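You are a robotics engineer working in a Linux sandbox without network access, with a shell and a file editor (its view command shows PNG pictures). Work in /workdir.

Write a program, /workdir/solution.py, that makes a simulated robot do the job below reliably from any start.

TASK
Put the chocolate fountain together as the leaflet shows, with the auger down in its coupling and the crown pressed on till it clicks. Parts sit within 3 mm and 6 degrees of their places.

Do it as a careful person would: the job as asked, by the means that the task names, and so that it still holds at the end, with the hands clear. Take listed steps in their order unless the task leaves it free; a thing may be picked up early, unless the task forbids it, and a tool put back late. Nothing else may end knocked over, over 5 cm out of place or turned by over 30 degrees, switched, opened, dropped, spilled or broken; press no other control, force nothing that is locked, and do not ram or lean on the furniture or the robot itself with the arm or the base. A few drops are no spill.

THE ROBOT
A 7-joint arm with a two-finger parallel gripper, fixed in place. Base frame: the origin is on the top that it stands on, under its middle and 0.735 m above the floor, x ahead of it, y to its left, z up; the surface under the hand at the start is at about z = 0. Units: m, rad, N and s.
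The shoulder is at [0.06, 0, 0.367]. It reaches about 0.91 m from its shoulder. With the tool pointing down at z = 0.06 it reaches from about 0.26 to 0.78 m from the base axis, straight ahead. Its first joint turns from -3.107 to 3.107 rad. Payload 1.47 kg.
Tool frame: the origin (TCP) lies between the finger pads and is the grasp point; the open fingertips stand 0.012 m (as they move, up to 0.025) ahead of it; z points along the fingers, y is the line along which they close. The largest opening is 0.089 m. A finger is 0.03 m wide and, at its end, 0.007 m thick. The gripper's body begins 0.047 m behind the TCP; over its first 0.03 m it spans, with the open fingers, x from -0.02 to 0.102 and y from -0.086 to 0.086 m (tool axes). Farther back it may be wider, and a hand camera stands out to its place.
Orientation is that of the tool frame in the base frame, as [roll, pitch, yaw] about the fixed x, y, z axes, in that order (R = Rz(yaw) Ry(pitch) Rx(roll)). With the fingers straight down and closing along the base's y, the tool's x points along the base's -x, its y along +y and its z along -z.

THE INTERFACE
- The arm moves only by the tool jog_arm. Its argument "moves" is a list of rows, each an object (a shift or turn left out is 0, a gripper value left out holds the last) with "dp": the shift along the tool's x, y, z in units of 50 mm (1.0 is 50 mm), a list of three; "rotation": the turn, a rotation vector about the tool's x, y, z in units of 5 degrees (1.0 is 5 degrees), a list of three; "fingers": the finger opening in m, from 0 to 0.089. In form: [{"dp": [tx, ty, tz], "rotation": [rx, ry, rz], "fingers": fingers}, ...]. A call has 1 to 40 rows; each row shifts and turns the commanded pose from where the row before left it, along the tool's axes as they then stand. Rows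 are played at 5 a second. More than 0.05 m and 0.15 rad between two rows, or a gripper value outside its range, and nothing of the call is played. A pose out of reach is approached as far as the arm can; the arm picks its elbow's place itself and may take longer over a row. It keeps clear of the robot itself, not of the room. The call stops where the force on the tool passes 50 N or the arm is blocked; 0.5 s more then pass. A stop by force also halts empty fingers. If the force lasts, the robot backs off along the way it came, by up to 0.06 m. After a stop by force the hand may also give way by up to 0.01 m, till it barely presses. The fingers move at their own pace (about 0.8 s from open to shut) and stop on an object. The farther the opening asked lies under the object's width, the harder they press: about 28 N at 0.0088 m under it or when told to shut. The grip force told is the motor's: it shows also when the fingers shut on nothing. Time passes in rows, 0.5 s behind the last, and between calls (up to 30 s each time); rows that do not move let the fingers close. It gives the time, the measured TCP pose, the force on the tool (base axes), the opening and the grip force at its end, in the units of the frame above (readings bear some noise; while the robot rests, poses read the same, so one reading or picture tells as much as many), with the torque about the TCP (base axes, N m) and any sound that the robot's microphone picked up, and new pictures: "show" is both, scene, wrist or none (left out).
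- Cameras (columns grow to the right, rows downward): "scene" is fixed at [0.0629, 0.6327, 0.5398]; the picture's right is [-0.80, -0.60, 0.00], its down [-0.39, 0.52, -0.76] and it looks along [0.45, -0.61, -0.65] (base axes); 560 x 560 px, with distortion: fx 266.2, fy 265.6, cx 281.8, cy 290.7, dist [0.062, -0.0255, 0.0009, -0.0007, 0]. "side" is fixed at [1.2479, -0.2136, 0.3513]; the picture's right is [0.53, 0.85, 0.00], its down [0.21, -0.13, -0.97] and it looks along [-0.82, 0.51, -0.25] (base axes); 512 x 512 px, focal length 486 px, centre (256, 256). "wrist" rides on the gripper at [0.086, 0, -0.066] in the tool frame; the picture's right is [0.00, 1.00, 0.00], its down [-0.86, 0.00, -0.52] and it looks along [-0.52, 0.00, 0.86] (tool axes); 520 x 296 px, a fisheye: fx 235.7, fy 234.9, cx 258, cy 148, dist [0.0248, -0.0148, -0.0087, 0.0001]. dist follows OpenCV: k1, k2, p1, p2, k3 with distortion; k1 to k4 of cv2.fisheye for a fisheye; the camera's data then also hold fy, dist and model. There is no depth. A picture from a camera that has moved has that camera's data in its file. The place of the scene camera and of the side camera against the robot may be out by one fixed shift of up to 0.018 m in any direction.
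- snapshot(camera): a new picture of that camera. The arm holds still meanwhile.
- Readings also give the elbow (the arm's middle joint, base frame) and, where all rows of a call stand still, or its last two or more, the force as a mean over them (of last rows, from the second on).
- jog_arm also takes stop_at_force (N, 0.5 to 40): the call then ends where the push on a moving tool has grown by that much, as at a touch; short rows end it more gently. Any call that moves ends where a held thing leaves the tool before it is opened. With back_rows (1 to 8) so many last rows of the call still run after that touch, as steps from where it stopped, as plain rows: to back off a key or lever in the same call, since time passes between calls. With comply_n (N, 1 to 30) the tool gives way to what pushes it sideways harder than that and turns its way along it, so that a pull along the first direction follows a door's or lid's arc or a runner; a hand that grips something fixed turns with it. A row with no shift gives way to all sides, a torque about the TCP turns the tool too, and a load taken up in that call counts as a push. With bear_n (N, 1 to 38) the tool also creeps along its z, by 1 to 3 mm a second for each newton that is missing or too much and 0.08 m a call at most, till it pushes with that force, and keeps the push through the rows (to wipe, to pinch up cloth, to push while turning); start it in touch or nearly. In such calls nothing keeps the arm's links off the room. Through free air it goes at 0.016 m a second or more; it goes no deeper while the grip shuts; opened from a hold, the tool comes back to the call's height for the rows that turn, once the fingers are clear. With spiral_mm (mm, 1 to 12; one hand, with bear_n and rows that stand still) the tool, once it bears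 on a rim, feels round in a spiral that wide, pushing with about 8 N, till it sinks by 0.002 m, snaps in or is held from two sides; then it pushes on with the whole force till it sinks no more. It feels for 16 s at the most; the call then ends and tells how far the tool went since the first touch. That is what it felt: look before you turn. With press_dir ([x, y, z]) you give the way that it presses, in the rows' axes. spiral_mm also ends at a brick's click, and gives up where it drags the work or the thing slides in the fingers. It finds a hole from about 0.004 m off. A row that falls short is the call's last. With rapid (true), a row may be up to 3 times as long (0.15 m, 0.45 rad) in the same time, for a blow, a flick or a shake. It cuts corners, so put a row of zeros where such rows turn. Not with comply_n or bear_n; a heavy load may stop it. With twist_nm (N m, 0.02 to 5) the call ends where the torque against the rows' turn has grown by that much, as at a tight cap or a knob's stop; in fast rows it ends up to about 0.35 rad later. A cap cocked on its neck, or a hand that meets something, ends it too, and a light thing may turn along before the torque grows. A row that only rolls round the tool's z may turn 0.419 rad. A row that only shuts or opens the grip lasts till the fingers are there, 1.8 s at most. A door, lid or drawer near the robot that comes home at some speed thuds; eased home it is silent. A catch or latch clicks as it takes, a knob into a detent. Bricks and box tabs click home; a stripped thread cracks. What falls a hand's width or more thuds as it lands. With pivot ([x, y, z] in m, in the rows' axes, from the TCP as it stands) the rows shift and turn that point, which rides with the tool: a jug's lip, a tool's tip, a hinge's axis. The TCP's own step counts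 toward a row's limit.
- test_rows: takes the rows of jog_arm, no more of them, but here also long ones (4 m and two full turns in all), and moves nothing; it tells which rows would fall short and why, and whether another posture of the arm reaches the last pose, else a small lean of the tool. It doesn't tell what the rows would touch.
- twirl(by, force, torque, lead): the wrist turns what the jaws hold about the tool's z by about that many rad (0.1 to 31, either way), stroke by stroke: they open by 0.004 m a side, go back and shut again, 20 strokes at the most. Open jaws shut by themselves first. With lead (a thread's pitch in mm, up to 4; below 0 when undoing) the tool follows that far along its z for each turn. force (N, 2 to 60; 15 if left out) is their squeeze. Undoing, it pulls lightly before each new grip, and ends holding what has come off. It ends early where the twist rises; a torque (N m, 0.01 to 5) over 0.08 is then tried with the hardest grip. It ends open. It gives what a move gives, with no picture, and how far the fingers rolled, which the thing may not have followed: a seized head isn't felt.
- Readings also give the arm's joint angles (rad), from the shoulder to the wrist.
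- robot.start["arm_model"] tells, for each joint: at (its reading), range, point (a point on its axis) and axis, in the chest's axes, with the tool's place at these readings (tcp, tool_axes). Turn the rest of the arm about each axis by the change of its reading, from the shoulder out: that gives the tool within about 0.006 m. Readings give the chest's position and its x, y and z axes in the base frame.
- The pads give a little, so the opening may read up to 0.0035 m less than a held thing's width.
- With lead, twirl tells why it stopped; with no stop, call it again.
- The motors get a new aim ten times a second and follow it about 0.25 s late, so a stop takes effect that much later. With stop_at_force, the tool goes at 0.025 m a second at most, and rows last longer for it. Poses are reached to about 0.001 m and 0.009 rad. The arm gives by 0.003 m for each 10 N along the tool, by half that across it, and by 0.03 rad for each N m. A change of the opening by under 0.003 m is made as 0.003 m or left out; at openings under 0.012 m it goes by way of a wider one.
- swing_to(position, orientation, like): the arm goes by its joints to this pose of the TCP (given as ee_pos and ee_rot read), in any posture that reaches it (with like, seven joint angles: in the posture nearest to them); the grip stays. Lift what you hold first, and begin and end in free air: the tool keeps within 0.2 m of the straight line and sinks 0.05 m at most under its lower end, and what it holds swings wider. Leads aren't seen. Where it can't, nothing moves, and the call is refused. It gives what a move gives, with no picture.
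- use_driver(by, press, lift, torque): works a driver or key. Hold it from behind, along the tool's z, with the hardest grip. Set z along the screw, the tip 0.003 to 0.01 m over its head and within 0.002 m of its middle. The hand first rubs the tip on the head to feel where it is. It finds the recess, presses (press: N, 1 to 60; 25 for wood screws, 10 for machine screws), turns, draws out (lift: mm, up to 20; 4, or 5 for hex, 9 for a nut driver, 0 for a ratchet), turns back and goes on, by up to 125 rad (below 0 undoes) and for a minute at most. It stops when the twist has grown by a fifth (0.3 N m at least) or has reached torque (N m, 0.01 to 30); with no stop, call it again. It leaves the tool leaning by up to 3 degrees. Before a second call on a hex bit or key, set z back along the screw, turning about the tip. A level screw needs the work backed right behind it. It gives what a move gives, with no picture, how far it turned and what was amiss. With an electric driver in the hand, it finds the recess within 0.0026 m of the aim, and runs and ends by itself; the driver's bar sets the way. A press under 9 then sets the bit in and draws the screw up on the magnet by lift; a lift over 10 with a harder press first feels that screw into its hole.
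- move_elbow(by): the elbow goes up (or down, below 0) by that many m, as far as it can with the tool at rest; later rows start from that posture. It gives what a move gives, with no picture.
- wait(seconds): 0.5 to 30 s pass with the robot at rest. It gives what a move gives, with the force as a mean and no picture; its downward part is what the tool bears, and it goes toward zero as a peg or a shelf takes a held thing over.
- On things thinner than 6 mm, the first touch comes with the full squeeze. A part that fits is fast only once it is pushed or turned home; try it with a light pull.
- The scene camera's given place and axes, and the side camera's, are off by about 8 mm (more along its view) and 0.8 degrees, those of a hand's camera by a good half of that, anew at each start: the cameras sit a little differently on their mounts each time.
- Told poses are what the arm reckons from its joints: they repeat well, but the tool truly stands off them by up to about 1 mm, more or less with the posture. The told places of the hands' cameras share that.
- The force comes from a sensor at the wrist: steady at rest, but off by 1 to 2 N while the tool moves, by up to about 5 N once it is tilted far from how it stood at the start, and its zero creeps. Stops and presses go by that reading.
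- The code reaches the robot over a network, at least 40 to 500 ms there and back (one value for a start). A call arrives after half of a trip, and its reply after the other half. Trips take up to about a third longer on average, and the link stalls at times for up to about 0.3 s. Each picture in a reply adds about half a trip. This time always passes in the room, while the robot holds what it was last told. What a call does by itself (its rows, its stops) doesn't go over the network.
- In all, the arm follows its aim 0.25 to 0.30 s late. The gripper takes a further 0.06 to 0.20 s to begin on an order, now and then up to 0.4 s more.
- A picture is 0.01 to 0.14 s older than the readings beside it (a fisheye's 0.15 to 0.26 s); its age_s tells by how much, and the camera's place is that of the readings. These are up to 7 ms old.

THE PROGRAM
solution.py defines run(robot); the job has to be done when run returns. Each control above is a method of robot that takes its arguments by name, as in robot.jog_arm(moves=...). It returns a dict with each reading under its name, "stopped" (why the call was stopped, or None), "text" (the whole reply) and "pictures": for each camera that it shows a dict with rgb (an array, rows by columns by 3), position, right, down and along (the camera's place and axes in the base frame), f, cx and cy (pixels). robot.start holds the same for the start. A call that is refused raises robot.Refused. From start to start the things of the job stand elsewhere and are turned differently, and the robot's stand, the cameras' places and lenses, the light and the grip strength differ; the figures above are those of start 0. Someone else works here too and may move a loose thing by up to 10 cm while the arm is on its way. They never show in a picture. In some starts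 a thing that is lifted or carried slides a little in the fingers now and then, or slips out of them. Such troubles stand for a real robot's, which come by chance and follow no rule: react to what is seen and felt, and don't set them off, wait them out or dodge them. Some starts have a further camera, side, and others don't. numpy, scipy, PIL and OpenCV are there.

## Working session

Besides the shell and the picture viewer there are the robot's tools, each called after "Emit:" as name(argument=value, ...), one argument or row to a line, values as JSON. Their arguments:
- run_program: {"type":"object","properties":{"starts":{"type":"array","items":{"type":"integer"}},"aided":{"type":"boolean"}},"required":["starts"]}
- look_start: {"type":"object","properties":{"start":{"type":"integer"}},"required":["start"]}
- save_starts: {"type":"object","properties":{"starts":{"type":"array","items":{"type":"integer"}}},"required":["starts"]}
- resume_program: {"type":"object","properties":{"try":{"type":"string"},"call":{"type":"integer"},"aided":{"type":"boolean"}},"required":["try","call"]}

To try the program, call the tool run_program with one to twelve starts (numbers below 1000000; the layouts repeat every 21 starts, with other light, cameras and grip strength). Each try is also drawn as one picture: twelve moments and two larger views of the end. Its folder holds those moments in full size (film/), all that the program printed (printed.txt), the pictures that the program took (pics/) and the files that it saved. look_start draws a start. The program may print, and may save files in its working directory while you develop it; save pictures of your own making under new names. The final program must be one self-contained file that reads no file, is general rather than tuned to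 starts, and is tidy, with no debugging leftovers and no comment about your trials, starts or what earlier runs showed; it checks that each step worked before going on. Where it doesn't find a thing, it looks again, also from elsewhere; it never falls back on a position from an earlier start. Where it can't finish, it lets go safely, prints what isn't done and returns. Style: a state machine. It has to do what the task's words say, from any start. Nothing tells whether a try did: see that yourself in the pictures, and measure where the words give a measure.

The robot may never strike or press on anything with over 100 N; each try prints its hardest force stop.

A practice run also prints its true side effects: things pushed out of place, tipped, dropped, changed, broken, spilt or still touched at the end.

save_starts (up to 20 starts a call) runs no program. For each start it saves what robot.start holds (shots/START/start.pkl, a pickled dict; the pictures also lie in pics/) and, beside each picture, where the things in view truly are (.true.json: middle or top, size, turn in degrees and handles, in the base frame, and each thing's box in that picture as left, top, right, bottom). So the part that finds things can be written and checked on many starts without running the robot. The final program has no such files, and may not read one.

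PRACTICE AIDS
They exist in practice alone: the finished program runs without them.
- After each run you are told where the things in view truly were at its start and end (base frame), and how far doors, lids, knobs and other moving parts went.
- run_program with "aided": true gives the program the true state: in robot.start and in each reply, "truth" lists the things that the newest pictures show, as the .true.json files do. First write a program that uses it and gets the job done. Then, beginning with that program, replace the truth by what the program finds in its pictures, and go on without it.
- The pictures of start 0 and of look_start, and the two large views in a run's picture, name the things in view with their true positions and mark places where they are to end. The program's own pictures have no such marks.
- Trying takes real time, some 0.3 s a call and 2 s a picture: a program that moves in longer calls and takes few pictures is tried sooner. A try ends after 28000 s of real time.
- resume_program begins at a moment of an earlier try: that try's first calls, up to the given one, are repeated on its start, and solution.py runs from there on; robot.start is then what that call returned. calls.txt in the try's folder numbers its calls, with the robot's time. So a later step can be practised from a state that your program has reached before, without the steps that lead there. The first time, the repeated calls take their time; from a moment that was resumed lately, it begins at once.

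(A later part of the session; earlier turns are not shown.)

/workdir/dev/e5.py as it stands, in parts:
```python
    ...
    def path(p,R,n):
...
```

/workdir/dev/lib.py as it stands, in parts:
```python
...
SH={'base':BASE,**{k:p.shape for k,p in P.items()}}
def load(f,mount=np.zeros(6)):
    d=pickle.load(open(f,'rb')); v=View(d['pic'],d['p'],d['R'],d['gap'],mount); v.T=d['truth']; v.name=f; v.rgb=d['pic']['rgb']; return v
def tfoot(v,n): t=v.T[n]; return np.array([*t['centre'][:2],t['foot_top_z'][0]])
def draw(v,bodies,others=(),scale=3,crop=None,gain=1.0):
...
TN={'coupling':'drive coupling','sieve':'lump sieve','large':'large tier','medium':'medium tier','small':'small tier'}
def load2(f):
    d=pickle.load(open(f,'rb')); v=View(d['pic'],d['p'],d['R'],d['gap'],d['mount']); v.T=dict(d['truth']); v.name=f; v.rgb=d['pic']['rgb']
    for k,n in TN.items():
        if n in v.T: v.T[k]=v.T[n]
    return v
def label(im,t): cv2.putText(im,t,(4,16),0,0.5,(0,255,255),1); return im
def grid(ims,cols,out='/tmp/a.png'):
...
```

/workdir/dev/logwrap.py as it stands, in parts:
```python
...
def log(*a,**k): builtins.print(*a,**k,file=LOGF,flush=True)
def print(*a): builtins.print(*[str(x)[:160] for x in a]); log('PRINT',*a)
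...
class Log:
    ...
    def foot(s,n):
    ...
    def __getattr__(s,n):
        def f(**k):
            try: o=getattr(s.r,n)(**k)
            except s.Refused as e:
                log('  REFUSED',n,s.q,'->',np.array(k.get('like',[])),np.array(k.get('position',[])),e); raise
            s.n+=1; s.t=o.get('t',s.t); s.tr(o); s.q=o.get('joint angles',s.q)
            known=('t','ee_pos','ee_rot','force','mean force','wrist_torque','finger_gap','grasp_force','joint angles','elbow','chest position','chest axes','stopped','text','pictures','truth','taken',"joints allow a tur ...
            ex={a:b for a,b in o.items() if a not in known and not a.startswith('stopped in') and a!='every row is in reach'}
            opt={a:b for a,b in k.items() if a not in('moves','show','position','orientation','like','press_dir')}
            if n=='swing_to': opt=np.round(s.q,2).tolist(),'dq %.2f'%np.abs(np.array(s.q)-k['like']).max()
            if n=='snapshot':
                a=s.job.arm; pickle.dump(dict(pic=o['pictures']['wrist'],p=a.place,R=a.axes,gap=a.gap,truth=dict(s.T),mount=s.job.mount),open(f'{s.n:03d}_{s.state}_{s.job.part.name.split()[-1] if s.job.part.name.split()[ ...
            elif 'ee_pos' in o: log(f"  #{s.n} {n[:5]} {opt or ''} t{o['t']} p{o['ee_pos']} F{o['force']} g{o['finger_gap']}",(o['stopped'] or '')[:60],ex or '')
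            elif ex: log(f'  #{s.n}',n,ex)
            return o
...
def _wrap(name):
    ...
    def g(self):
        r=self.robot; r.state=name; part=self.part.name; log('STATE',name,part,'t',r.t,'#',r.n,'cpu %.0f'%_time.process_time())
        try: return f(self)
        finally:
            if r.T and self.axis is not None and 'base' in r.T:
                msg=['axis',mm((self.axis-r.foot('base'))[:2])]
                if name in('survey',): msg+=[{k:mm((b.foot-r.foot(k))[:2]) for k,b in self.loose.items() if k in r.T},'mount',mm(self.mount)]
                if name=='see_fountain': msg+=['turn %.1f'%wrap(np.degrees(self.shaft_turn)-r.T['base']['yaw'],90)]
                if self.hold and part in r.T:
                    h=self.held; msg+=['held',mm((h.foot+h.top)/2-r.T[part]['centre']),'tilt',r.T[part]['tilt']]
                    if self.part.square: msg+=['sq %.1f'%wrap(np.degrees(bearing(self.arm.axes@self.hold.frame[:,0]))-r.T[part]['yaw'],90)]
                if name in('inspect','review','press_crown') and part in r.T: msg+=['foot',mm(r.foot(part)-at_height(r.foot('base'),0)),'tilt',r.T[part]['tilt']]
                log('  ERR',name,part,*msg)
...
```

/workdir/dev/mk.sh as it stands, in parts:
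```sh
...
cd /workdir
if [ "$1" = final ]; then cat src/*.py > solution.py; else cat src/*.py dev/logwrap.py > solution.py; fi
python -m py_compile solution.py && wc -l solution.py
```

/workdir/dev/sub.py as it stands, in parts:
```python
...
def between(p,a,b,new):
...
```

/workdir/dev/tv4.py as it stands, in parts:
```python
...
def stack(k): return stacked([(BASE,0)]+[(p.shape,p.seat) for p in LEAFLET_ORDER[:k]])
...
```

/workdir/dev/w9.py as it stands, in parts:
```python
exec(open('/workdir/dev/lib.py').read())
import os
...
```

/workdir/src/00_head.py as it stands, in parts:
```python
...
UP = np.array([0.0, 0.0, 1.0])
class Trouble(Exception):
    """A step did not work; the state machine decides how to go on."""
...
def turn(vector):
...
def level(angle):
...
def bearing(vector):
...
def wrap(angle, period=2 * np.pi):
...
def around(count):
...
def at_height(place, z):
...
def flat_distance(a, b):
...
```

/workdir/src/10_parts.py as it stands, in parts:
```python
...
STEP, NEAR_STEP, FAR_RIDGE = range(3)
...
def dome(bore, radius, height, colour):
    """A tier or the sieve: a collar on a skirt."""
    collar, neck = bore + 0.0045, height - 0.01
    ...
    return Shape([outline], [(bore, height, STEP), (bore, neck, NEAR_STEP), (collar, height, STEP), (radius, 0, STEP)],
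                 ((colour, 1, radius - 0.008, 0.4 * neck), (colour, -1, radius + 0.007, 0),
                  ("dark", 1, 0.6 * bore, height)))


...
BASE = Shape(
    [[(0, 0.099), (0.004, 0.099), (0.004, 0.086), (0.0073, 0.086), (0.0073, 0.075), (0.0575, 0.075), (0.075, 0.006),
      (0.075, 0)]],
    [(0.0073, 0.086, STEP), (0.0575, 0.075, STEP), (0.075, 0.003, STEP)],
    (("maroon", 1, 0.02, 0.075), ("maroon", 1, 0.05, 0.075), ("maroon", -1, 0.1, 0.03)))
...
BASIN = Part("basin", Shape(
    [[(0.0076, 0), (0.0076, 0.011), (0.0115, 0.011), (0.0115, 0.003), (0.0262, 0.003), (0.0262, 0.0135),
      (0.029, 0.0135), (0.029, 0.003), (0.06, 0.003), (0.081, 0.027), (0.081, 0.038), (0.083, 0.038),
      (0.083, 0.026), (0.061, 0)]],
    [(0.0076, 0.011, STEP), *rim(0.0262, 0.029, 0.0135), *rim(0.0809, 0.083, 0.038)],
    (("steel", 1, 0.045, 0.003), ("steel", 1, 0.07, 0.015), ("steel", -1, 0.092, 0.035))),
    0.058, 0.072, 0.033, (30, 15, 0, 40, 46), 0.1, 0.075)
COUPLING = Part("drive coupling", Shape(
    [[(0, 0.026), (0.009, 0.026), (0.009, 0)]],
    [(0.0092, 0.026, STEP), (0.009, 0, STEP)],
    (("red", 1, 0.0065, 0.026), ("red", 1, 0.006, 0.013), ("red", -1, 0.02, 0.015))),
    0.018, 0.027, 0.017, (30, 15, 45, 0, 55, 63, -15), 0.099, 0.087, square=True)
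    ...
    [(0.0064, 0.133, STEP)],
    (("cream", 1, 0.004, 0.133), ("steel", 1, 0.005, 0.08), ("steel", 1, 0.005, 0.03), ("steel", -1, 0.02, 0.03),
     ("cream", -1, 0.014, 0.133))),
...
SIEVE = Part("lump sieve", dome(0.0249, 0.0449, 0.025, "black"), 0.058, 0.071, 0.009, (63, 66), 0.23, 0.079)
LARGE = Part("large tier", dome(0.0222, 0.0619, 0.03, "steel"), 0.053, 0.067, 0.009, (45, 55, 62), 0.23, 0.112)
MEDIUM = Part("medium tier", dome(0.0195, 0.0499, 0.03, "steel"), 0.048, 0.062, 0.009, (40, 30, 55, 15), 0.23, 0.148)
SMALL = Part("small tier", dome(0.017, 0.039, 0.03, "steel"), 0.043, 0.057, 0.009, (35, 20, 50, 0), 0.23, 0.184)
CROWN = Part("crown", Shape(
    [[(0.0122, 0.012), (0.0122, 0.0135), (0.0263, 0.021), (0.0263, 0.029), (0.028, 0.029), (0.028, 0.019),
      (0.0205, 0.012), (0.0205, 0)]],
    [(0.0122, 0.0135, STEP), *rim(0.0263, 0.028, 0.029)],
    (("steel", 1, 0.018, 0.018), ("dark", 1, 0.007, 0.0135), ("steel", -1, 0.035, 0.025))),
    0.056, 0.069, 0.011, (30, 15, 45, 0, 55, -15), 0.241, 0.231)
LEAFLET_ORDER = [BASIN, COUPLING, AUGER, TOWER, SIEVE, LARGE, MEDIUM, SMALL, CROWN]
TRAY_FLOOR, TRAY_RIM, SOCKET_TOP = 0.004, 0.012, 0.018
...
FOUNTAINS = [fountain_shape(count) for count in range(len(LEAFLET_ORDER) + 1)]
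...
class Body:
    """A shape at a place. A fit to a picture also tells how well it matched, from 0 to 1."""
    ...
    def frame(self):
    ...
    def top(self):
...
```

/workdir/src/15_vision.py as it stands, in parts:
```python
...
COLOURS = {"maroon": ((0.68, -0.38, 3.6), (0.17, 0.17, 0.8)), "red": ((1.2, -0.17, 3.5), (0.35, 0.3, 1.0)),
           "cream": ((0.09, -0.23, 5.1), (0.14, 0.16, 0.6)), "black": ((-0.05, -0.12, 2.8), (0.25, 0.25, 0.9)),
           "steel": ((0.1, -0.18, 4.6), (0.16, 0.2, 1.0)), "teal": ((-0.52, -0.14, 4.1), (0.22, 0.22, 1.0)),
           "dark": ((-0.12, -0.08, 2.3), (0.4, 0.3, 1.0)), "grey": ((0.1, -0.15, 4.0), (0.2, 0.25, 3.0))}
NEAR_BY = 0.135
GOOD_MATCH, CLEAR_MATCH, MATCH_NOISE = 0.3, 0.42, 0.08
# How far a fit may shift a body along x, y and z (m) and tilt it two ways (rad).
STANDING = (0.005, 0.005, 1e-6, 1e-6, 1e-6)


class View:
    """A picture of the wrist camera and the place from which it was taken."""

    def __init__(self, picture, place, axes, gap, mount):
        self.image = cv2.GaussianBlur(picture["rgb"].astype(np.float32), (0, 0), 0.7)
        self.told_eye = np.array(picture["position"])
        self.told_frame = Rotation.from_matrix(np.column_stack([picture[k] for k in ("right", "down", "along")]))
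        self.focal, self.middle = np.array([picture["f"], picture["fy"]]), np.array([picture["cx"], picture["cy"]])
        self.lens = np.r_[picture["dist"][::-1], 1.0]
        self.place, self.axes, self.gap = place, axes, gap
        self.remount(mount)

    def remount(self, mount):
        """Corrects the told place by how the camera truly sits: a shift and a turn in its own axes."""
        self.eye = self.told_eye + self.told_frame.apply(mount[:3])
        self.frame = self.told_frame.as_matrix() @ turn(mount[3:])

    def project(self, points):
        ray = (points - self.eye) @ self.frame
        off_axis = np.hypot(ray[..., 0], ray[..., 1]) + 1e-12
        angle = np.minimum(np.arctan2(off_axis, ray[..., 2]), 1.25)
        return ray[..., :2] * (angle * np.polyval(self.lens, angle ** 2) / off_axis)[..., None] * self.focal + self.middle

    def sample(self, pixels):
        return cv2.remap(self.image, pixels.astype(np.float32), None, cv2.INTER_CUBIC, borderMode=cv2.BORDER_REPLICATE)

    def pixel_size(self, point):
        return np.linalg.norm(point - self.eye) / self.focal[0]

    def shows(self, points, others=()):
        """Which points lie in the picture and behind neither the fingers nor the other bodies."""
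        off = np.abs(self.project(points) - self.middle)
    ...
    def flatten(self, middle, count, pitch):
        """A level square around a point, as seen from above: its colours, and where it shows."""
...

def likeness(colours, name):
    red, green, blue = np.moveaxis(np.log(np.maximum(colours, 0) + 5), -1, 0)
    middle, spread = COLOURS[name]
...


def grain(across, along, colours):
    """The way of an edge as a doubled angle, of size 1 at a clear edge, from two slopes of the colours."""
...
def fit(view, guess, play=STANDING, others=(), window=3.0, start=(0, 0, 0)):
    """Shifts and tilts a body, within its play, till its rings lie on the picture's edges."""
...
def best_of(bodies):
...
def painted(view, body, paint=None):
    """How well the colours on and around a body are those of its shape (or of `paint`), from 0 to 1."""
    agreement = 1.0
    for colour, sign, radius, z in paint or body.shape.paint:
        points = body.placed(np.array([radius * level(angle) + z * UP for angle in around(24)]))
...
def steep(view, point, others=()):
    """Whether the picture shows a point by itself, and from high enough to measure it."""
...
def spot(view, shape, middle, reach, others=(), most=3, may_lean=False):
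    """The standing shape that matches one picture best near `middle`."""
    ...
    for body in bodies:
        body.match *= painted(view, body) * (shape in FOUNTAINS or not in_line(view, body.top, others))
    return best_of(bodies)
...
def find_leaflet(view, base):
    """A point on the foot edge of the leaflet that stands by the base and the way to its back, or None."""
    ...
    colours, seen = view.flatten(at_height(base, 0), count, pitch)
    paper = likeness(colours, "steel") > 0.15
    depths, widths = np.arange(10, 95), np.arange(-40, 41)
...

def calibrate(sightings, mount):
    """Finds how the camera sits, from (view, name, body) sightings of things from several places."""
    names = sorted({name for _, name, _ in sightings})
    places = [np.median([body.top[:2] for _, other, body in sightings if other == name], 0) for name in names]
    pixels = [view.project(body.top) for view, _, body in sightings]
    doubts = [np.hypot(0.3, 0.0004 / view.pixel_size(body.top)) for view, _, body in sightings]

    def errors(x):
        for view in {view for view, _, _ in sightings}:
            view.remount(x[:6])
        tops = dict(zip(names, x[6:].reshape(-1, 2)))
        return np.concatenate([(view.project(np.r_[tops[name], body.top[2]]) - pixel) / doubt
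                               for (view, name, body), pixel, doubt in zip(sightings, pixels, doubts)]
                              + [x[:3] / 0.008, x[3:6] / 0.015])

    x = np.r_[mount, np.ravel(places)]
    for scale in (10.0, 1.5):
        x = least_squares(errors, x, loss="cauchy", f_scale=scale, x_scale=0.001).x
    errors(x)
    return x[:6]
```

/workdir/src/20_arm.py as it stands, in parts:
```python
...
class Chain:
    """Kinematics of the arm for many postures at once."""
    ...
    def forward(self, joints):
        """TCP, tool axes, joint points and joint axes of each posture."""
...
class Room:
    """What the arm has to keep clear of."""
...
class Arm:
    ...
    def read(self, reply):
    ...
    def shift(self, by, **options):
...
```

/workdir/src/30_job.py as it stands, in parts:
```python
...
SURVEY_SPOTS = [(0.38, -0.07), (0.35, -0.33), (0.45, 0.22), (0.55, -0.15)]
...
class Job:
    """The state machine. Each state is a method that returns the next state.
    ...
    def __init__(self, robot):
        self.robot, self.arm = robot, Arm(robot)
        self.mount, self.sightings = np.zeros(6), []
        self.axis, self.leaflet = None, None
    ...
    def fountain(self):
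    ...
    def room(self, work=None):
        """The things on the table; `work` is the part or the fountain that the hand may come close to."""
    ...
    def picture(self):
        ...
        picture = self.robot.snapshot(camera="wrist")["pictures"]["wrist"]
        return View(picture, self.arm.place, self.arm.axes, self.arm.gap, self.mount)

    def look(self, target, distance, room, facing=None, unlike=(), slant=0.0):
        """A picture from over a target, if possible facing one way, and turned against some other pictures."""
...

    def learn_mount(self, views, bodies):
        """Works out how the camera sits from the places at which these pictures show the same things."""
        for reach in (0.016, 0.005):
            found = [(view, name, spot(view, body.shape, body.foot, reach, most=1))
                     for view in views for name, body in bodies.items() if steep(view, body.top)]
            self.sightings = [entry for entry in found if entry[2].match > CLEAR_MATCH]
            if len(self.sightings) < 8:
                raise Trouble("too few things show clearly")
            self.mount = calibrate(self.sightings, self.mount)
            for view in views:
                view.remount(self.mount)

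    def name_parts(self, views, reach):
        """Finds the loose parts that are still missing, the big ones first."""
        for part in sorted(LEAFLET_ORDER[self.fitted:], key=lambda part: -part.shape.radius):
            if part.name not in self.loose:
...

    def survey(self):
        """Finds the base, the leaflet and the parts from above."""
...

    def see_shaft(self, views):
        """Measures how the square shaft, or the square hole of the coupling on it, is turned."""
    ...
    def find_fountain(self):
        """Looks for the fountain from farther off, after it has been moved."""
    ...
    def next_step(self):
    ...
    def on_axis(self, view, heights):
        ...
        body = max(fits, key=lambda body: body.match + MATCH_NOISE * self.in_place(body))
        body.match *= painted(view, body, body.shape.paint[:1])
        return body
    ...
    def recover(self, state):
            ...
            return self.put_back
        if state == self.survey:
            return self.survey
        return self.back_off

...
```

View /tmp/a.png

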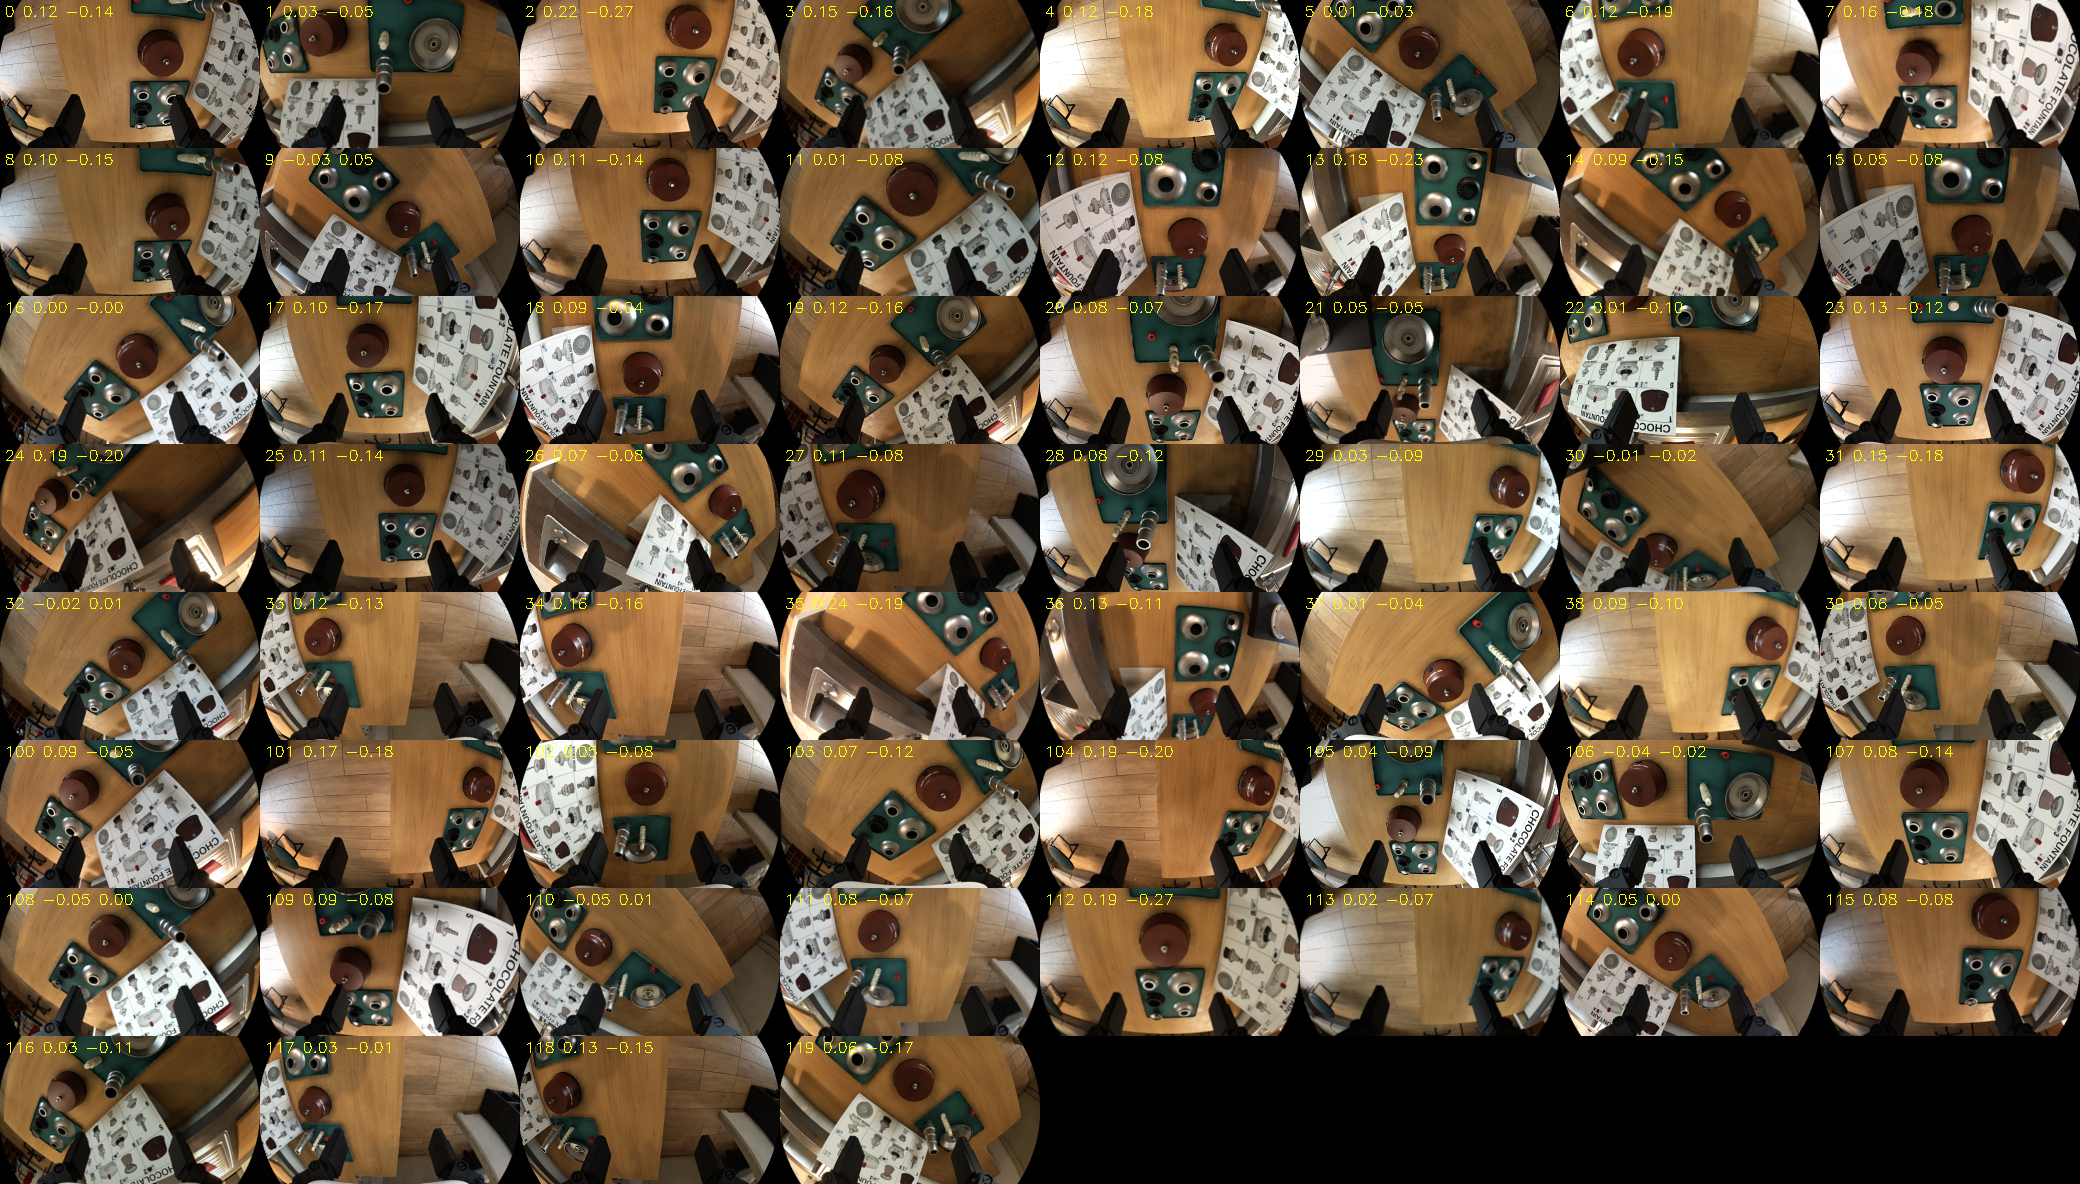

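```bash
cd /workdir && export OMP_NUM_THREADS=1 && cp -r src /tmp/src_017 && cat > /tmp/e.py <<'E'
import sys; sys.path.insert(0,'dev'); from sub import *
sub('src/10_parts.py',[("(0.0073, 0.075), (0.0575, 0.075), (0.075, 0.006),","(0.0073, 0.075), (0.058, 0.075), (0.075, 0.006),"),
 ("(0.0575, 0.075, STEP)","(0.058, 0.075, STEP)")])
between('src/15_vision.py','class View:','    def project(','''class View:
    """A picture of the wrist camera and the place from which it was taken."""

    def __init__(self, picture, arm, mount, tint):
        self.image = cv2.GaussianBlur(picture["rgb"].astype(np.float32), (0, 0), 0.7) * np.float32(tint)
        self.told_eye = np.array(picture["position"])
        self.told_frame = Rotation.from_matrix(np.column_stack([picture[k] for k in ("right", "down", "along")]))
        self.focal, self.middle = np.array([picture["f"], picture["fy"]]), np.array([picture["cx"], picture["cy"]])
        self.lens = np.r_[picture["dist"][::-1], 1.0]
        self.place, self.axes, self.gap = arm.place, arm.axes, arm.gap
        self.joint_axes = arm.chain.forward(arm.joints)[3][0]
        self.remount(mount)

    def remount(self, mount):
        """Corrects the told place by a shift and a turn in the camera's axes, and by an error in each joint."""
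        slant = turn(mount[6:] @ self.joint_axes)
        self.eye = self.place + slant @ (self.told_eye + self.told_frame.apply(mount[:3]) - self.place)
        self.frame = slant @ self.told_frame.as_matrix() @ turn(mount[3:6])

    def balance(self):
        """Takes out most of the light's colour cast, going by the teal trays, and returns the gains for that."""
        redness, blueness, brightness = np.moveaxis(shades(cv2.GaussianBlur(self.image, (0, 0), 1.3)), -1, 0)
        tray = (redness < -0.15) & (brightness > 3.2)
        if tray.mean() < 0.01:
            return np.ones(3)
        teal = COLOURS["teal"][0]
        gains = np.exp(0.7 * np.array([teal[0] - np.median(redness[tray]), 0, teal[1] - np.median(blueness[tray])]))
        self.image *= gains
        return gains

''')
between('src/15_vision.py','def likeness(','def grain(','''def shades(colours):
    red, green, blue = np.moveaxis(np.log(np.maximum(colours, 0) + 5), -1, 0)
    return np.stack([red - green, blue - green, green], -1)


def likeness(colours, name):
    middle, spread = COLOURS[name]
    return np.exp(-0.5 * (((shades(colours) - middle) / spread) ** 2).sum(-1))


''')
s=open('src/15_vision.py').read(); s=s[:s.index('def calibrate(')]+'''def calibrate(sightings, mount):
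    """Finds how the camera sits and where the things stand, from (view, name, body) sightings from several places."""
    names = sorted({name for _, name, _ in sightings})
    places = [np.median([body.top[:2] for _, other, body in sightings if other == name], 0) for name in names]
    pixels = [view.project(body.top) for view, _, body in sightings]
    doubts = [np.hypot(0.3, 0.0004 / view.pixel_size(body.top)) for view, _, body in sightings]
    size = len(mount)

    def errors(x):
        for view in {view for view, _, _ in sightings}:
            view.remount(x[:size])
        tops = dict(zip(names, x[size:].reshape(-1, 2)))
        return np.concatenate([(view.project(np.r_[tops[name], body.top[2]]) - pixel) / doubt
                               for (view, name, body), pixel, doubt in zip(sightings, pixels, doubts)]
                              + [x[:size] / MOUNT_DOUBTS])

    x = np.r_[mount, np.ravel(places)]
    for scale in (10.0, 1.5):
        x = least_squares(errors, x, loss="cauchy", f_scale=scale, x_scale=0.001).x
    return x[:size], dict(zip(names, x[size:].reshape(-1, 2)))


'''
s=s.replace("STANDING = (0.005, 0.005, 1e-6, 1e-6, 1e-6)\n","""STANDING = (0.005, 0.005, 1e-6, 1e-6, 1e-6)
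# How far the camera's shift (m), its turn and the joints' readings (rad) may be off.
MOUNT_DOUBTS = np.array([0.005, 0.005, 0.012] + [0.01] * 3 + [0.003] * 7)
""")
open('src/15_vision.py','w').write(s)
sub('src/30_job.py',[("self.mount, self.sightings = np.zeros(6), []","self.mount, self.tint, self.overviews = 0 * MOUNT_DOUBTS, np.ones(3), []"),
("View(picture, self.arm.place, self.arm.axes, self.arm.gap, self.mount)","View(picture, self.arm, self.mount, self.tint)"),
("""        if state == self.survey:
            return self.survey
""","""        if self.shaft_seen_at is None:
            return self.survey
""")])
between('src/30_job.py','    def learn_mount(','    def name_parts(','''    def learn_mount(self, views, bodies):
        """Works out how the camera sits from the places at which these pictures show the same things."""
        for reach in (0.016, 0.005):
            found = [(view, name, spot(view, body.shape, body.foot, reach, most=1))
                     for view in views for name, body in bodies.items() if steep(view, body.top)]
            sightings = [entry for entry in found if entry[2].match > CLEAR_MATCH]
            if len(sightings) < 8:
                raise Trouble("too few things show clearly")
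            self.mount, places = calibrate(sightings, self.mount)
            for view in views:
                view.remount(self.mount)
            for name, place in places.items():
                bodies[name].foot = at_height(place, bodies[name].foot[2])

''')
between('src/30_job.py','    def survey(self):','    def see_shaft(','''    def find_base(self, room):
        """Finds the base from high up and makes sure of it from right above. Returns the two pictures."""
        for x, y in SURVEY_SPOTS:
            first = self.look(np.array([x, y, 0.0]), 0.62, room, facing=0.0)
            self.tint = self.tint * first.balance()
            base = spot(first, BASE, np.array([x, y, 0.0]), 0.5)
            if base.match > GOOD_MATCH:
                leaflet = find_leaflet(first, base.foot)
                second = self.look(base.foot, 0.5, room, facing=leaflet and bearing(leaflet[1]))
                base = spot(second, BASE, base.foot, 0.03)
                if base.match > GOOD_MATCH:
                    self.axis = at_height(base.foot, 0)
                    return [first, second]
        raise Trouble("the base is not to be seen")

    def survey(self):
        """Finds the base, the leaflet and the parts from above."""
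        high, low = (Room([(0.45, 0.0, 1.2, -1.0, top)], []) for top in (0.29, 0.18))
        self.arm.shift(max(0.0, 0.4 - self.arm.place[2]) * UP)
        views = self.find_base(high)
        leaflet = find_leaflet(views[1], self.axis)
        if leaflet is None or abs(views[1].axes[:, 1] @ leaflet[1]) > 0.6:
            views.append(self.look(self.axis, 0.5, high, facing=leaflet and bearing(leaflet[1]), unlike=views[1:]))
            leaflet = find_leaflet(views[2], self.axis) or leaflet
        if leaflet is None:
            raise Trouble("the leaflet is not to be seen")
        self.leaflet = low.leaflet = leaflet
        along = np.cross(leaflet[1], UP)
        for way in (-0.26, 0.26):
            views.append(self.look(self.axis + way * along - 0.02 * leaflet[1], 0.37, low, unlike=views[1:]))
        base, self.loose = self.fountain, {}
        rough = {part.name: best_of(spot(view, part.shape, self.axis + TRAY_FLOOR * UP, 0.45) for view in views[-2:])
                 for part in (BASIN, LARGE, MEDIUM, SIEVE, SMALL, CROWN, COUPLING)}
        self.learn_mount(views, {"base": base, **rough})
        self.axis = base.foot
        self.name_parts(views[1:], 0.5)
        for way in (-0.16, 0.16, 0.32, -0.32):
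            if len(self.loose) < len(LEAFLET_ORDER):
                views.append(self.look(self.axis + way * along, 0.44, low, unlike=views[2:]))
                self.learn_mount(views, {"base": base, **self.loose})
                self.name_parts(views[1:], 0.55)
        missing = [part.name for part in LEAFLET_ORDER if part.name not in self.loose]
        if missing:
            raise Trouble(f"not to be seen: {', '.join(missing)}")
        self.overviews = views
        return self.see_fountain

    def see_fountain(self):
        """Measures where the fountain stands and how its shaft is turned; the first time, also the camera's mount."""
        shape, views = FOUNTAINS[self.fitted], []
        for _ in range(7):
            views.append(self.look(self.fountain.top, 0.135, self.room(), unlike=views[-1:] * 2))
            body = spot(views[-1], shape, self.axis, 0.015)
            if body.match < GOOD_MATCH or flat_distance(body.foot, self.axis) > 0.012:
                self.find_fountain()
                views = []
            elif len(views) == 3 or self.fitted > 2:
                break
        else:
            raise Trouble("the fountain does not show clearly")
        if self.overviews:
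            self.learn_mount(self.overviews + views, {"base": self.fountain, **self.loose})
            self.overviews = []
        self.axis = at_height(np.median([spot(view, shape, self.axis, 0.015).foot for view in views], 0), 0)
        self.see_shaft(views)
        return self.next_step()

''')
sub('src/30_job.py',[("""        for part in sorted(LEAFLET_ORDER[self.fitted:], key=""","""        for part in sorted(LEAFLET_ORDER, key=""")])
# dev loaders
sub('dev/logwrap.py',[("gap=a.gap,truth=dict(s.T),mount=s.job.mount)","gap=a.gap,q=a.joints,truth=dict(s.T),mount=s.job.mount,tint=s.job.tint)"),
 ("if name in('survey',): msg+=","if name in('survey','see_fountain') and not self.fitted: msg+=")])
s=open('dev/lib.py').read()
a=s.index('def load(f'); b=s.index('def tfoot')
s=s[:a]+s[b:]
a=s.index('def load2('); b=s.index("    for k,n in TN.items()")
s=s[:a]+'''import re,types,functools
CHAIN=Chain(pickle.load(open('/workdir/shots/0/start.pkl','rb')))
@functools.cache
def joints_of(d):
    Q={}; q=np.zeros(7)
    for l in open(d+'/log.txt'):
        m=re.match(r"  #(\\d+) swing \\((\\[.*?\\])",l)
        if m: q=eval(m[2])
        m=re.match(r"  #(\\d+) snap",l)
        if m: Q[int(m[1])]=q
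    return Q
def load2(f,mount=None,tint=None):
    d=pickle.load(open(f,'rb')); q=d['q'] if 'q' in d else joints_of(f.rsplit('/',1)[0])[int(f.split('/')[-1][:3])]
    arm=types.SimpleNamespace(place=d['p'],axes=d['R'],gap=d['gap'],joints=np.array(q),chain=CHAIN)
    m=d['mount'] if mount is None else mount; m=np.r_[m,np.zeros(13-len(m))]
    v=View(d['pic'],arm,m,d.get('tint',np.ones(3)) if tint is None else tint); v.T=dict(d['truth']); v.name=f; v.rgb=d['pic']['rgb']
'''+s[b:]
open('dev/lib.py','w').write(s)
E
python /tmp/e.py && cat > dev/x1.py <<'E'
"""replay survey + see_fountain with the saved pictures"""
exec(open('/workdir/dev/lib.py').read())
import os
for d in sorted(sum([glob.glob('runs/'+a) for a in sys.argv[1:]],[])):
    if not os.path.exists(d+'/true13.p'): continue
    true=pickle.load(open(d+'/true13.p','rb')); t0=time.process_time()
    fs=sorted(glob.glob(d+'/*survey*.pkl'))
    fs=fs[max(i for i,f in enumerate(fs) if load2(f).eye[2]>0.56):]
    Z=np.zeros(13); J=Job.__new__(Job); J.mount=Z; J.fitted=0; J.loose={}
    first=load2(fs[0],Z); tint=first.balance(); views=[first]+[load2(f,Z,tint) for f in fs[1:]]; T=views[-1].T
    n=next(i for i,v in enumerate(views) if v.eye[2]<0.42)+2
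    b0=spot(first,BASE,np.array([.38,-.07,0]),0.5); b1=spot(views[1],BASE,b0.foot,0.03); J.axis=at_height(b1.foot,0)
    base=J.fountain
    rough={p.name:best_of(spot(v,p.shape,J.axis+TRAY_FLOOR*UP,0.45) for v in views[n-2:n]) for p in (BASIN,LARGE,MEDIUM,SIEVE,SMALL,CROWN,COUPLING)}
    J.learn_mount(views[:n],{'base':base,**rough}); J.axis=base.foot; m1=J.mount
    J.name_parts(views[1:n],0.5)
    for k in range(n,len(views)):
        views[k].remount(J.mount); J.learn_mount(views[:k+1],{'base':base,**J.loose}); J.name_parts(views[1:k+1],0.55)
    near=[v for v in (load2(f,J.mount,tint) for f in sorted(glob.glob(d+'/*see_fountain_basin.pkl'))[:9]) if v.eye[2]<0.26]
    last=near[-1].T['base']['centre'] ; near=[v for v in near if v.T['base']['centre']==last][:3]
    if flat_distance(last,J.axis)>0.02: J.axis=at_height(last,0)
    J.learn_mount(views+near,{'base':J.fountain,**J.loose})
    def at_tcp(m):
        v=near[0]; v.remount(true); c=(v.place-v.eye)@v.frame; v.remount(m); return v.axes.T@(v.eye+v.frame@c-v.place)*1000
    old=pickle.load(open(sorted(glob.glob(d+'/*.pkl'))[-1],'rb'))['mount']
    row=['old',at_tcp(np.r_[old,np.zeros(13-len(old))]),'far',at_tcp(m1),'new',at_tcp(J.mount)]
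    errs={k:flat_distance(b.foot,T[k]['centre'])*1000 for k,b in J.loose.items()}
    print(d[5:],'%.2f %.2f'%(b0.match,b1.match),*[np.round(r,1) if not isinstance(r,str) else r for r in row],'axis',np.round([(spot(v,BASE,J.axis,0.015).foot-last)[:2]*1000 for v in near],1).tolist(),'n',len(errs),'worst %.1f'%max(errs.values()),'%.0fs'%(time.process_time()-t0),flush=True)
E
(timeout 570 python dev/x1.py '017_*' > /tmp/f1.txt 2>&1 & timeout 570 python dev/x1.py '016_*' > /tmp/f2.txt 2>&1; wait); cat /tmp/f1.txt /tmp/f2.txt
```

```text
017_start21 0.55 0.47 old [-7.7 -4.   2.7] far [0.3 0.8 1.6] new [ 0.4 -0.7 -0. ] axis [[0.6, -0.3], [0.7, -1.1], [0.7, -0.3]] n 9 worst 2.6 25s
017_start24 0.64 0.59 old [-0.4 -1.2 -1.6] far [-0.4 -0.3  0.1] new [0.3 0.1 0.6] axis [[0.7, -0.2], [0.9, 0.5], [0.7, -0.1]] n 9 worst 1.5 22s
017_start26 0.69 0.47 old [-0.5  0.3 -0.3] far [-1.6  0.3  0.4] new [ 0.3 -0.4  0.1] axis [[0.1, 0.6], [0.2, 0.0], [0.0, 0.6]] n 9 worst 1.1 22s
017_start28 0.80 0.59 old [-0.7 -0.2  0.5] far [-0.9 -0.4  0.2] new [-0.  -0.1  0.5] axis [[0.4, 0.6], [0.5, -0.1], [0.2, 0.6]] n 9 worst 1.2 25s
017_start29 0.64 0.44 old [-0.5 -0.3 -0.2] far [-1.7  0.4  0.2] new [ 0.2 -0.2 -0.1] axis [[0.3, 0.1], [0.5, -0.7], [0.6, -0.0]] n 9 worst 1.7 23s
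017_start30 0.45 0.48 old [ 0.4 -0.3 -0.7] far [-1.6  0.2  0.1] new [ 0.3  0.1 -0.7] axis [[-0.7, 0.9], [-0.3, 0.3], [-0.9, 1.0]] n 9 worst 2.4 21s
017_start33 0.61 0.53 old [-0.9 -0.1  0.2] far [ 1.1 -0.   0.3] new [ 0.   0.  -0.3] axis [[-0.3, -0.9], [-0.1, 0.3], [-0.2, -0.9]] n 9 worst 1.0 20s
017_start35 0.62 0.46 old [-0.9  0.   0.2] far [-0.7  0.5  0.2] new [ 0.5  0.2 -0.5] axis [[0.3, -0.1], [-0.2, 0.7], [0.3, -0.0]] n 9 worst 1.5 19s
017_start38 0.73 0.44 old [-0.4  0.3  0.2] far [0.6 0.  0.3] new [ 0.2 -0.   0.1] axis [[0.3, -0.1], [0.4, -0.7], [0.4, -0.0]] n 9 worst 1.3 20s
017_start39 0.69 0.48 old [-0.   0.1  0.3] far [-0.3  0.1  0. ] new [ 0.5  0.3 -0.2] axis [[0.1, -0.4], [0.5, -0.4], [0.5, 0.4]] n 9 worst 0.4 22s
017_start40 0.71 0.62 old [-1.3  0.5  0.5] far [-0.7  1.3  0.2] new [-0.2 -0.   0.2] axis [[-0.2, -1.1], [0.4, -0.2], [-0.1, -1.2]] n 9 worst 0.8 22s
016_start13 0.65 0.41 old [-1.1 -0.5  0.2] far [-0.8  0.3  0. ] new [ 0.1 -0.1 -0. ] axis [[-0.1, -0.3], [0.0, 0.4]] n 9 worst 298.4 21s
016_start14 0.61 0.44 old [ 1.8 -0.3 -0.3] far [ 1.6 -0.4  0.4] new [-0.1 -0.4  0.1] axis [[-0.1, 1.0], [-0.0, 0.4], [0.1, 1.1]] n 9 worst 2.2 25s
016_start15 0.64 0.53 old [-0.3  0.5  0.3] far [-0.8  0.2  0.4] new [0.4 0.1 0.4] axis [[0.6, 0.3], [0.3, -0.5], [0.5, 0.2]] n 9 worst 0.9 23s
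016_start16 0.71 0.53 old [ 0.2 -0.6  0.4] far [ 0.1 -0.3  0.3] new [0.  0.  0.6] axis [[0.1, -1.2], [0.8, -0.4]] n 9 worst 1.2 22s
016_start17 0.61 0.57 old [-1.3 -0.5  0.7] far [-2.2 -0.   1.3] new [-0.   0.1  0.4] axis [[-0.0, 0.5], [0.4, 0.0]] n 9 worst 1.2 21s
016_start19 0.76 0.64 old [-0.1 -0.6  0.2] far [-0.8 -0.2  0.4] new [ 0.2 -0.4  0.1] axis [[6.4, 2.5], [0.8, 0.7], [0.1, 0.2]] n 9 worst 1.8 20s
016_start2 0.74 0.54 old [0.4 0.  0. ] far [-0.5 -0.5 -0.2] new [0.5 0.2 0.1] axis [[-0.2, 0.8], [-0.0, -0.0]] n 8 worst 1.9 21s
016_start20 0.71 0.52 old [0.2 0.4 0.3] far [-0.7  0.1  0. ] new [ 0.  -0.   0.1] axis [[0.3, 0.1], [0.3, -0.6], [0.2, -0.7]] n 8 worst 0.9 19s
016_start4 0.70 0.43 old [ 0.9  0.3 -0.2] far [-0.1 -0.1 -0. ] new [ 0.5  0.  -0.1] axis [[0.5, -0.5], [1.0, -1.1]] n 9 worst 2.2 20s
016_start6 0.53 0.44 old [ 0.2 -0.7  0.3] far [ 1.5 -0.   0. ] new [ 0.4  0.1 -0.5] axis [[0.4, -1.0], [0.3, 0.1]] n 9 worst 1.3 20s
016_start7 0.60 0.47 old [-2.   0.9 -0.9] far [-1.1  0.3  0.2] new [-0.5 -0.2 -0. ] axis [[0.2, -0.2], [0.2, -1.5]] n 9 worst 1.1 19s
016_start8 0.63 0.48 old [-0.4 -0.  -0.9] far [-0.7  0.1 -0.5] new [ 0.6 -0.2 -0.7] axis [[-0.4, -0.5], [-0.2, -1.6]] n 9 worst 1.5 21s
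```

```bash
cd /workdir && export OMP_NUM_THREADS=1 && cat dev/x1.py > /tmp/x.py && cat >> /tmp/x.py <<'E'
    print(errs,{k:(b.foot,round(b.match,2)) for k,b in J.loose.items()},n,len(views),tint)
    bad=[k for k,e in errs.items() if e>10]
    for k in bad:
        b=J.loose[k]; t=Body(b.shape,np.r_[T[k]['centre'][:2],TRAY_FLOOR]); ims=[]
        for v in views[1:]:
            for x in (b,t):
                r=fit(v,x); ims.append(label(draw(v,[r],crop=150,scale=4),'%.2f %.2f %d'%(r.match,painted(v,r),steep(v,r.top,[o for n,o in J.loose.items() if n!=k]))))
        grid(ims,4)
E
python /tmp/x.py 016_start13
```

```text
016_start13 0.65 0.41 old [-1.1 -0.5  0.2] far [-0.8  0.3  0. ] new [ 0.1 -0.1 -0. ] axis [[-0.1, -0.3], [0.0, 0.4]] n 9 worst 298.4 20s
{'basin': 0.31130939921181067, 'large tier': 0.14690016108309562, 'medium tier': 0.2120567103015412, 'lump sieve': 0.38741034931320545, 'small tier': 0.09940981171704188, 'crown': 0.3196697019495559, 'tower': 0.07860201927182014, 'auger': 298.44827635321093, 'drive coupling': 0.6463091483076442} {'basin': (array([ 0.81, -0.26,  0.  ]), 0.65), 'large tier': (array([ 0.3 , -0.29,  0.  ]), 0.54), 'medium tier': (array([ 0.14, -0.3 ,  0.  ]), 0.54), 'lump sieve': (array([ 0.21, -0.17,  0.  ]), 0.55), 'small tier': (array([ 0.32, -0.16,  0.  ]), 0.52), 'crown': (array([ 0.11, -0.17,  0.  ]), 0.69), 'tower': (array([ 0.66, -0.31,  0.  ]), 0.58), 'auger': (array([ 0.41, -0.39,  0.  ]), 0.54), 'drive coupling': (array([ 0.72, -0.15,  0.  ]), 0.61)} 4 4 [1.03 1.   1.01]
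```

View /tmp/a.png

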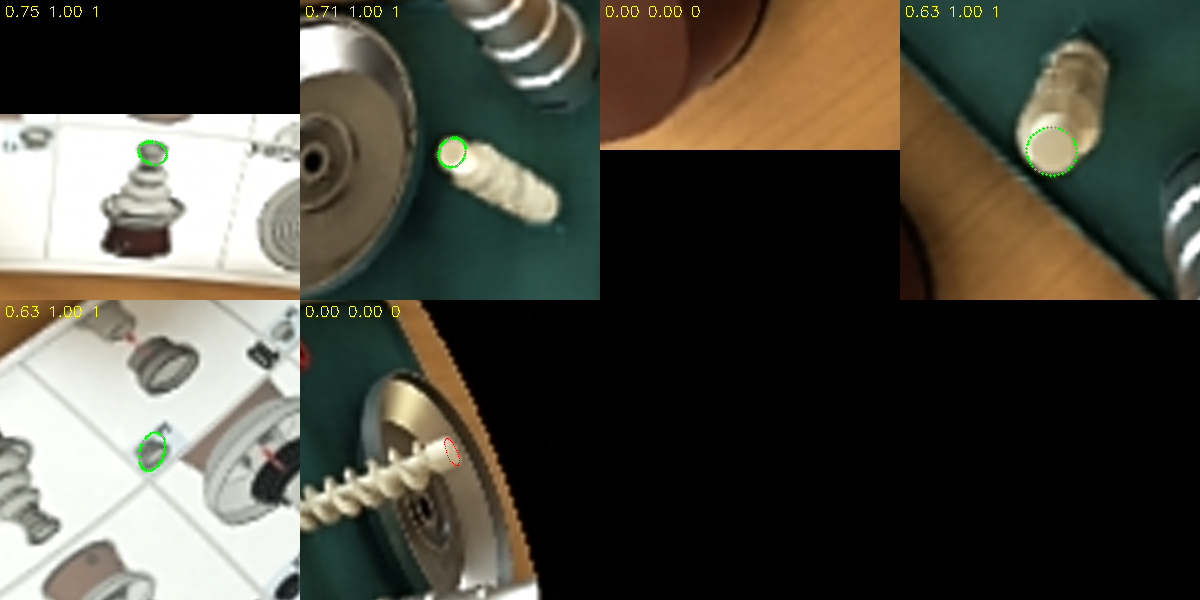

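```bash
cd /workdir && export OMP_NUM_THREADS=1 && cat > /tmp/e.py <<'E'
import sys; sys.path.insert(0,'dev'); from sub import *
sub('src/10_parts.py',[('("steel", -1, 0.092, 0.035)','("pale", -1, 0.092, 0.035)'),('("steel", -1, 0.02, 0.03)','("pale", -1, 0.02, 0.03)'),('("steel", -1, 0.035, 0.025)','("pale", -1, 0.035, 0.025)'),
('''((colour, 1, radius - 0.008, 0.4 * neck), (colour, -1, radius + 0.007, 0),
                  ("dark", 1, 0.6 * bore, height)))''','''((colour, 1, radius - 0.008, 0.4 * neck), ("pale" if colour == "steel" else colour, -1, radius + 0.007, 0),
                  ("dark", 1, 0.6 * bore, height)))''')])
sub('src/15_vision.py',[('''"grey": ((0.1, -0.15, 4.0), (0.2, 0.25, 3.0))}''','''"grey": ((0.1, -0.15, 4.0), (0.2, 0.25, 3.0)),
           "pale": ((0.04, -0.09, 5.0), (0.17, 0.2, 1.0))}'''),
("in paint or body.shape.paint:","in paint or body.shape.paint[:1 if body.foot[2] > 0.05 else None]:"),
('likeness(colours, "steel") > 0.15','likeness(colours, "pale") > 0.3')])
sub('src/30_job.py',[("painted(view, body, body.shape.paint[:1])","painted(view, body)")])
E
python /tmp/e.py; cat > dev/x2.py <<'E'
"""leaflet finder margins"""
exec(open('/workdir/dev/lib.py').read())
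def scores(view,base,colour,th):
    count,pitch=110,0.004
    colours,seen=view.flatten(at_height(base,0),count,pitch); paper=likeness(colours,colour)>th
    depths,widths=np.arange(10,95),np.arange(-40,41); out=[]
    for angle in around(120):
        spots=depths[:,None,None]*level(angle)[:2]+widths[:,None]*level(angle+np.pi/2)[:2]
        columns,rows=np.moveaxis(np.round(spots).astype(int)+count,-1,0)
        share=(paper&seen)[rows,columns].sum(1)/np.maximum(seen[rows,columns].sum(1),25)
        steps=np.correlate(share,np.r_[-np.ones(12),np.ones(12)]/12,'valid'); out.append((steps.max(),angle,depths[steps.argmax()+11]*pitch))
    return np.array(out)
for d in sorted(glob.glob('runs/01[5-7]_*')):
    fs=sorted(glob.glob(d+'/*survey*.pkl')); Z=np.zeros(13)
    first=load2(fs[0],Z); tint=first.balance(); T=load2(fs[1]).T; row=[]
    ang=np.radians(T['leaflet']['yaw']+90)
    for v in (first,load2(fs[1],Z,tint)):
        for c,th in (('steel',0.15),('pale',0.3)):
            s=scores(v,T['base']['centre'],c,th); near=np.abs(wrap(s[:,1]-ang))<0.5; k=s[near][:,0].argmax()
            row.append('%s %.2f/%.2f %3.0f %.2f |'%(c[0],s[near][k,0],s[~near][:,0].max(),np.degrees(wrap(s[near][k,1]-ang)),s[near][k,2]))
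    b=spot(first,BASE,np.array([.38,-.07,0]),0.5)
    print(d[5:].ljust(12),*row,'base %.2f %.0f'%(b.match,1000*flat_distance(b.foot,T['base']['centre'])))
E
python dev/x2.py
```

```text
015_start1   s 0.89/0.74  -1 0.17 | p 0.96/0.52  -1 0.18 | s 0.93/0.47  -1 0.17 | p 0.96/0.49  -1 0.17 | base 0.19 70
015_start10  s 0.91/0.58   2 0.19 | p 0.92/0.57  -1 0.19 | s 0.91/0.47  -1 0.19 | p 0.94/0.47  -1 0.19 | base 0.70 8
015_start11  s 0.86/0.48   0 0.18 | p 0.89/0.54   0 0.18 | s 0.90/0.47   0 0.17 | p 0.93/0.49   0 0.17 | base 0.72 7
015_start12  s 0.89/0.48   1 0.19 | p 0.91/0.52   1 0.19 | s 0.90/0.45   1 0.19 | p 0.91/0.50   1 0.19 | base 0.42 10
015_start18  s 0.87/0.46   2 0.18 | p 0.86/0.49   2 0.18 | s 0.89/0.55  -1 0.19 | p 0.90/0.47  -1 0.19 | base 0.73 8Traceback (most recent call last):
  File "/workdir/dev/x2.py", line 16, in <module>
    ang=np.radians(T['leaflet']['yaw']+90)
                   ~^^^^^^^^^^^
KeyError: 'leaflet'
```

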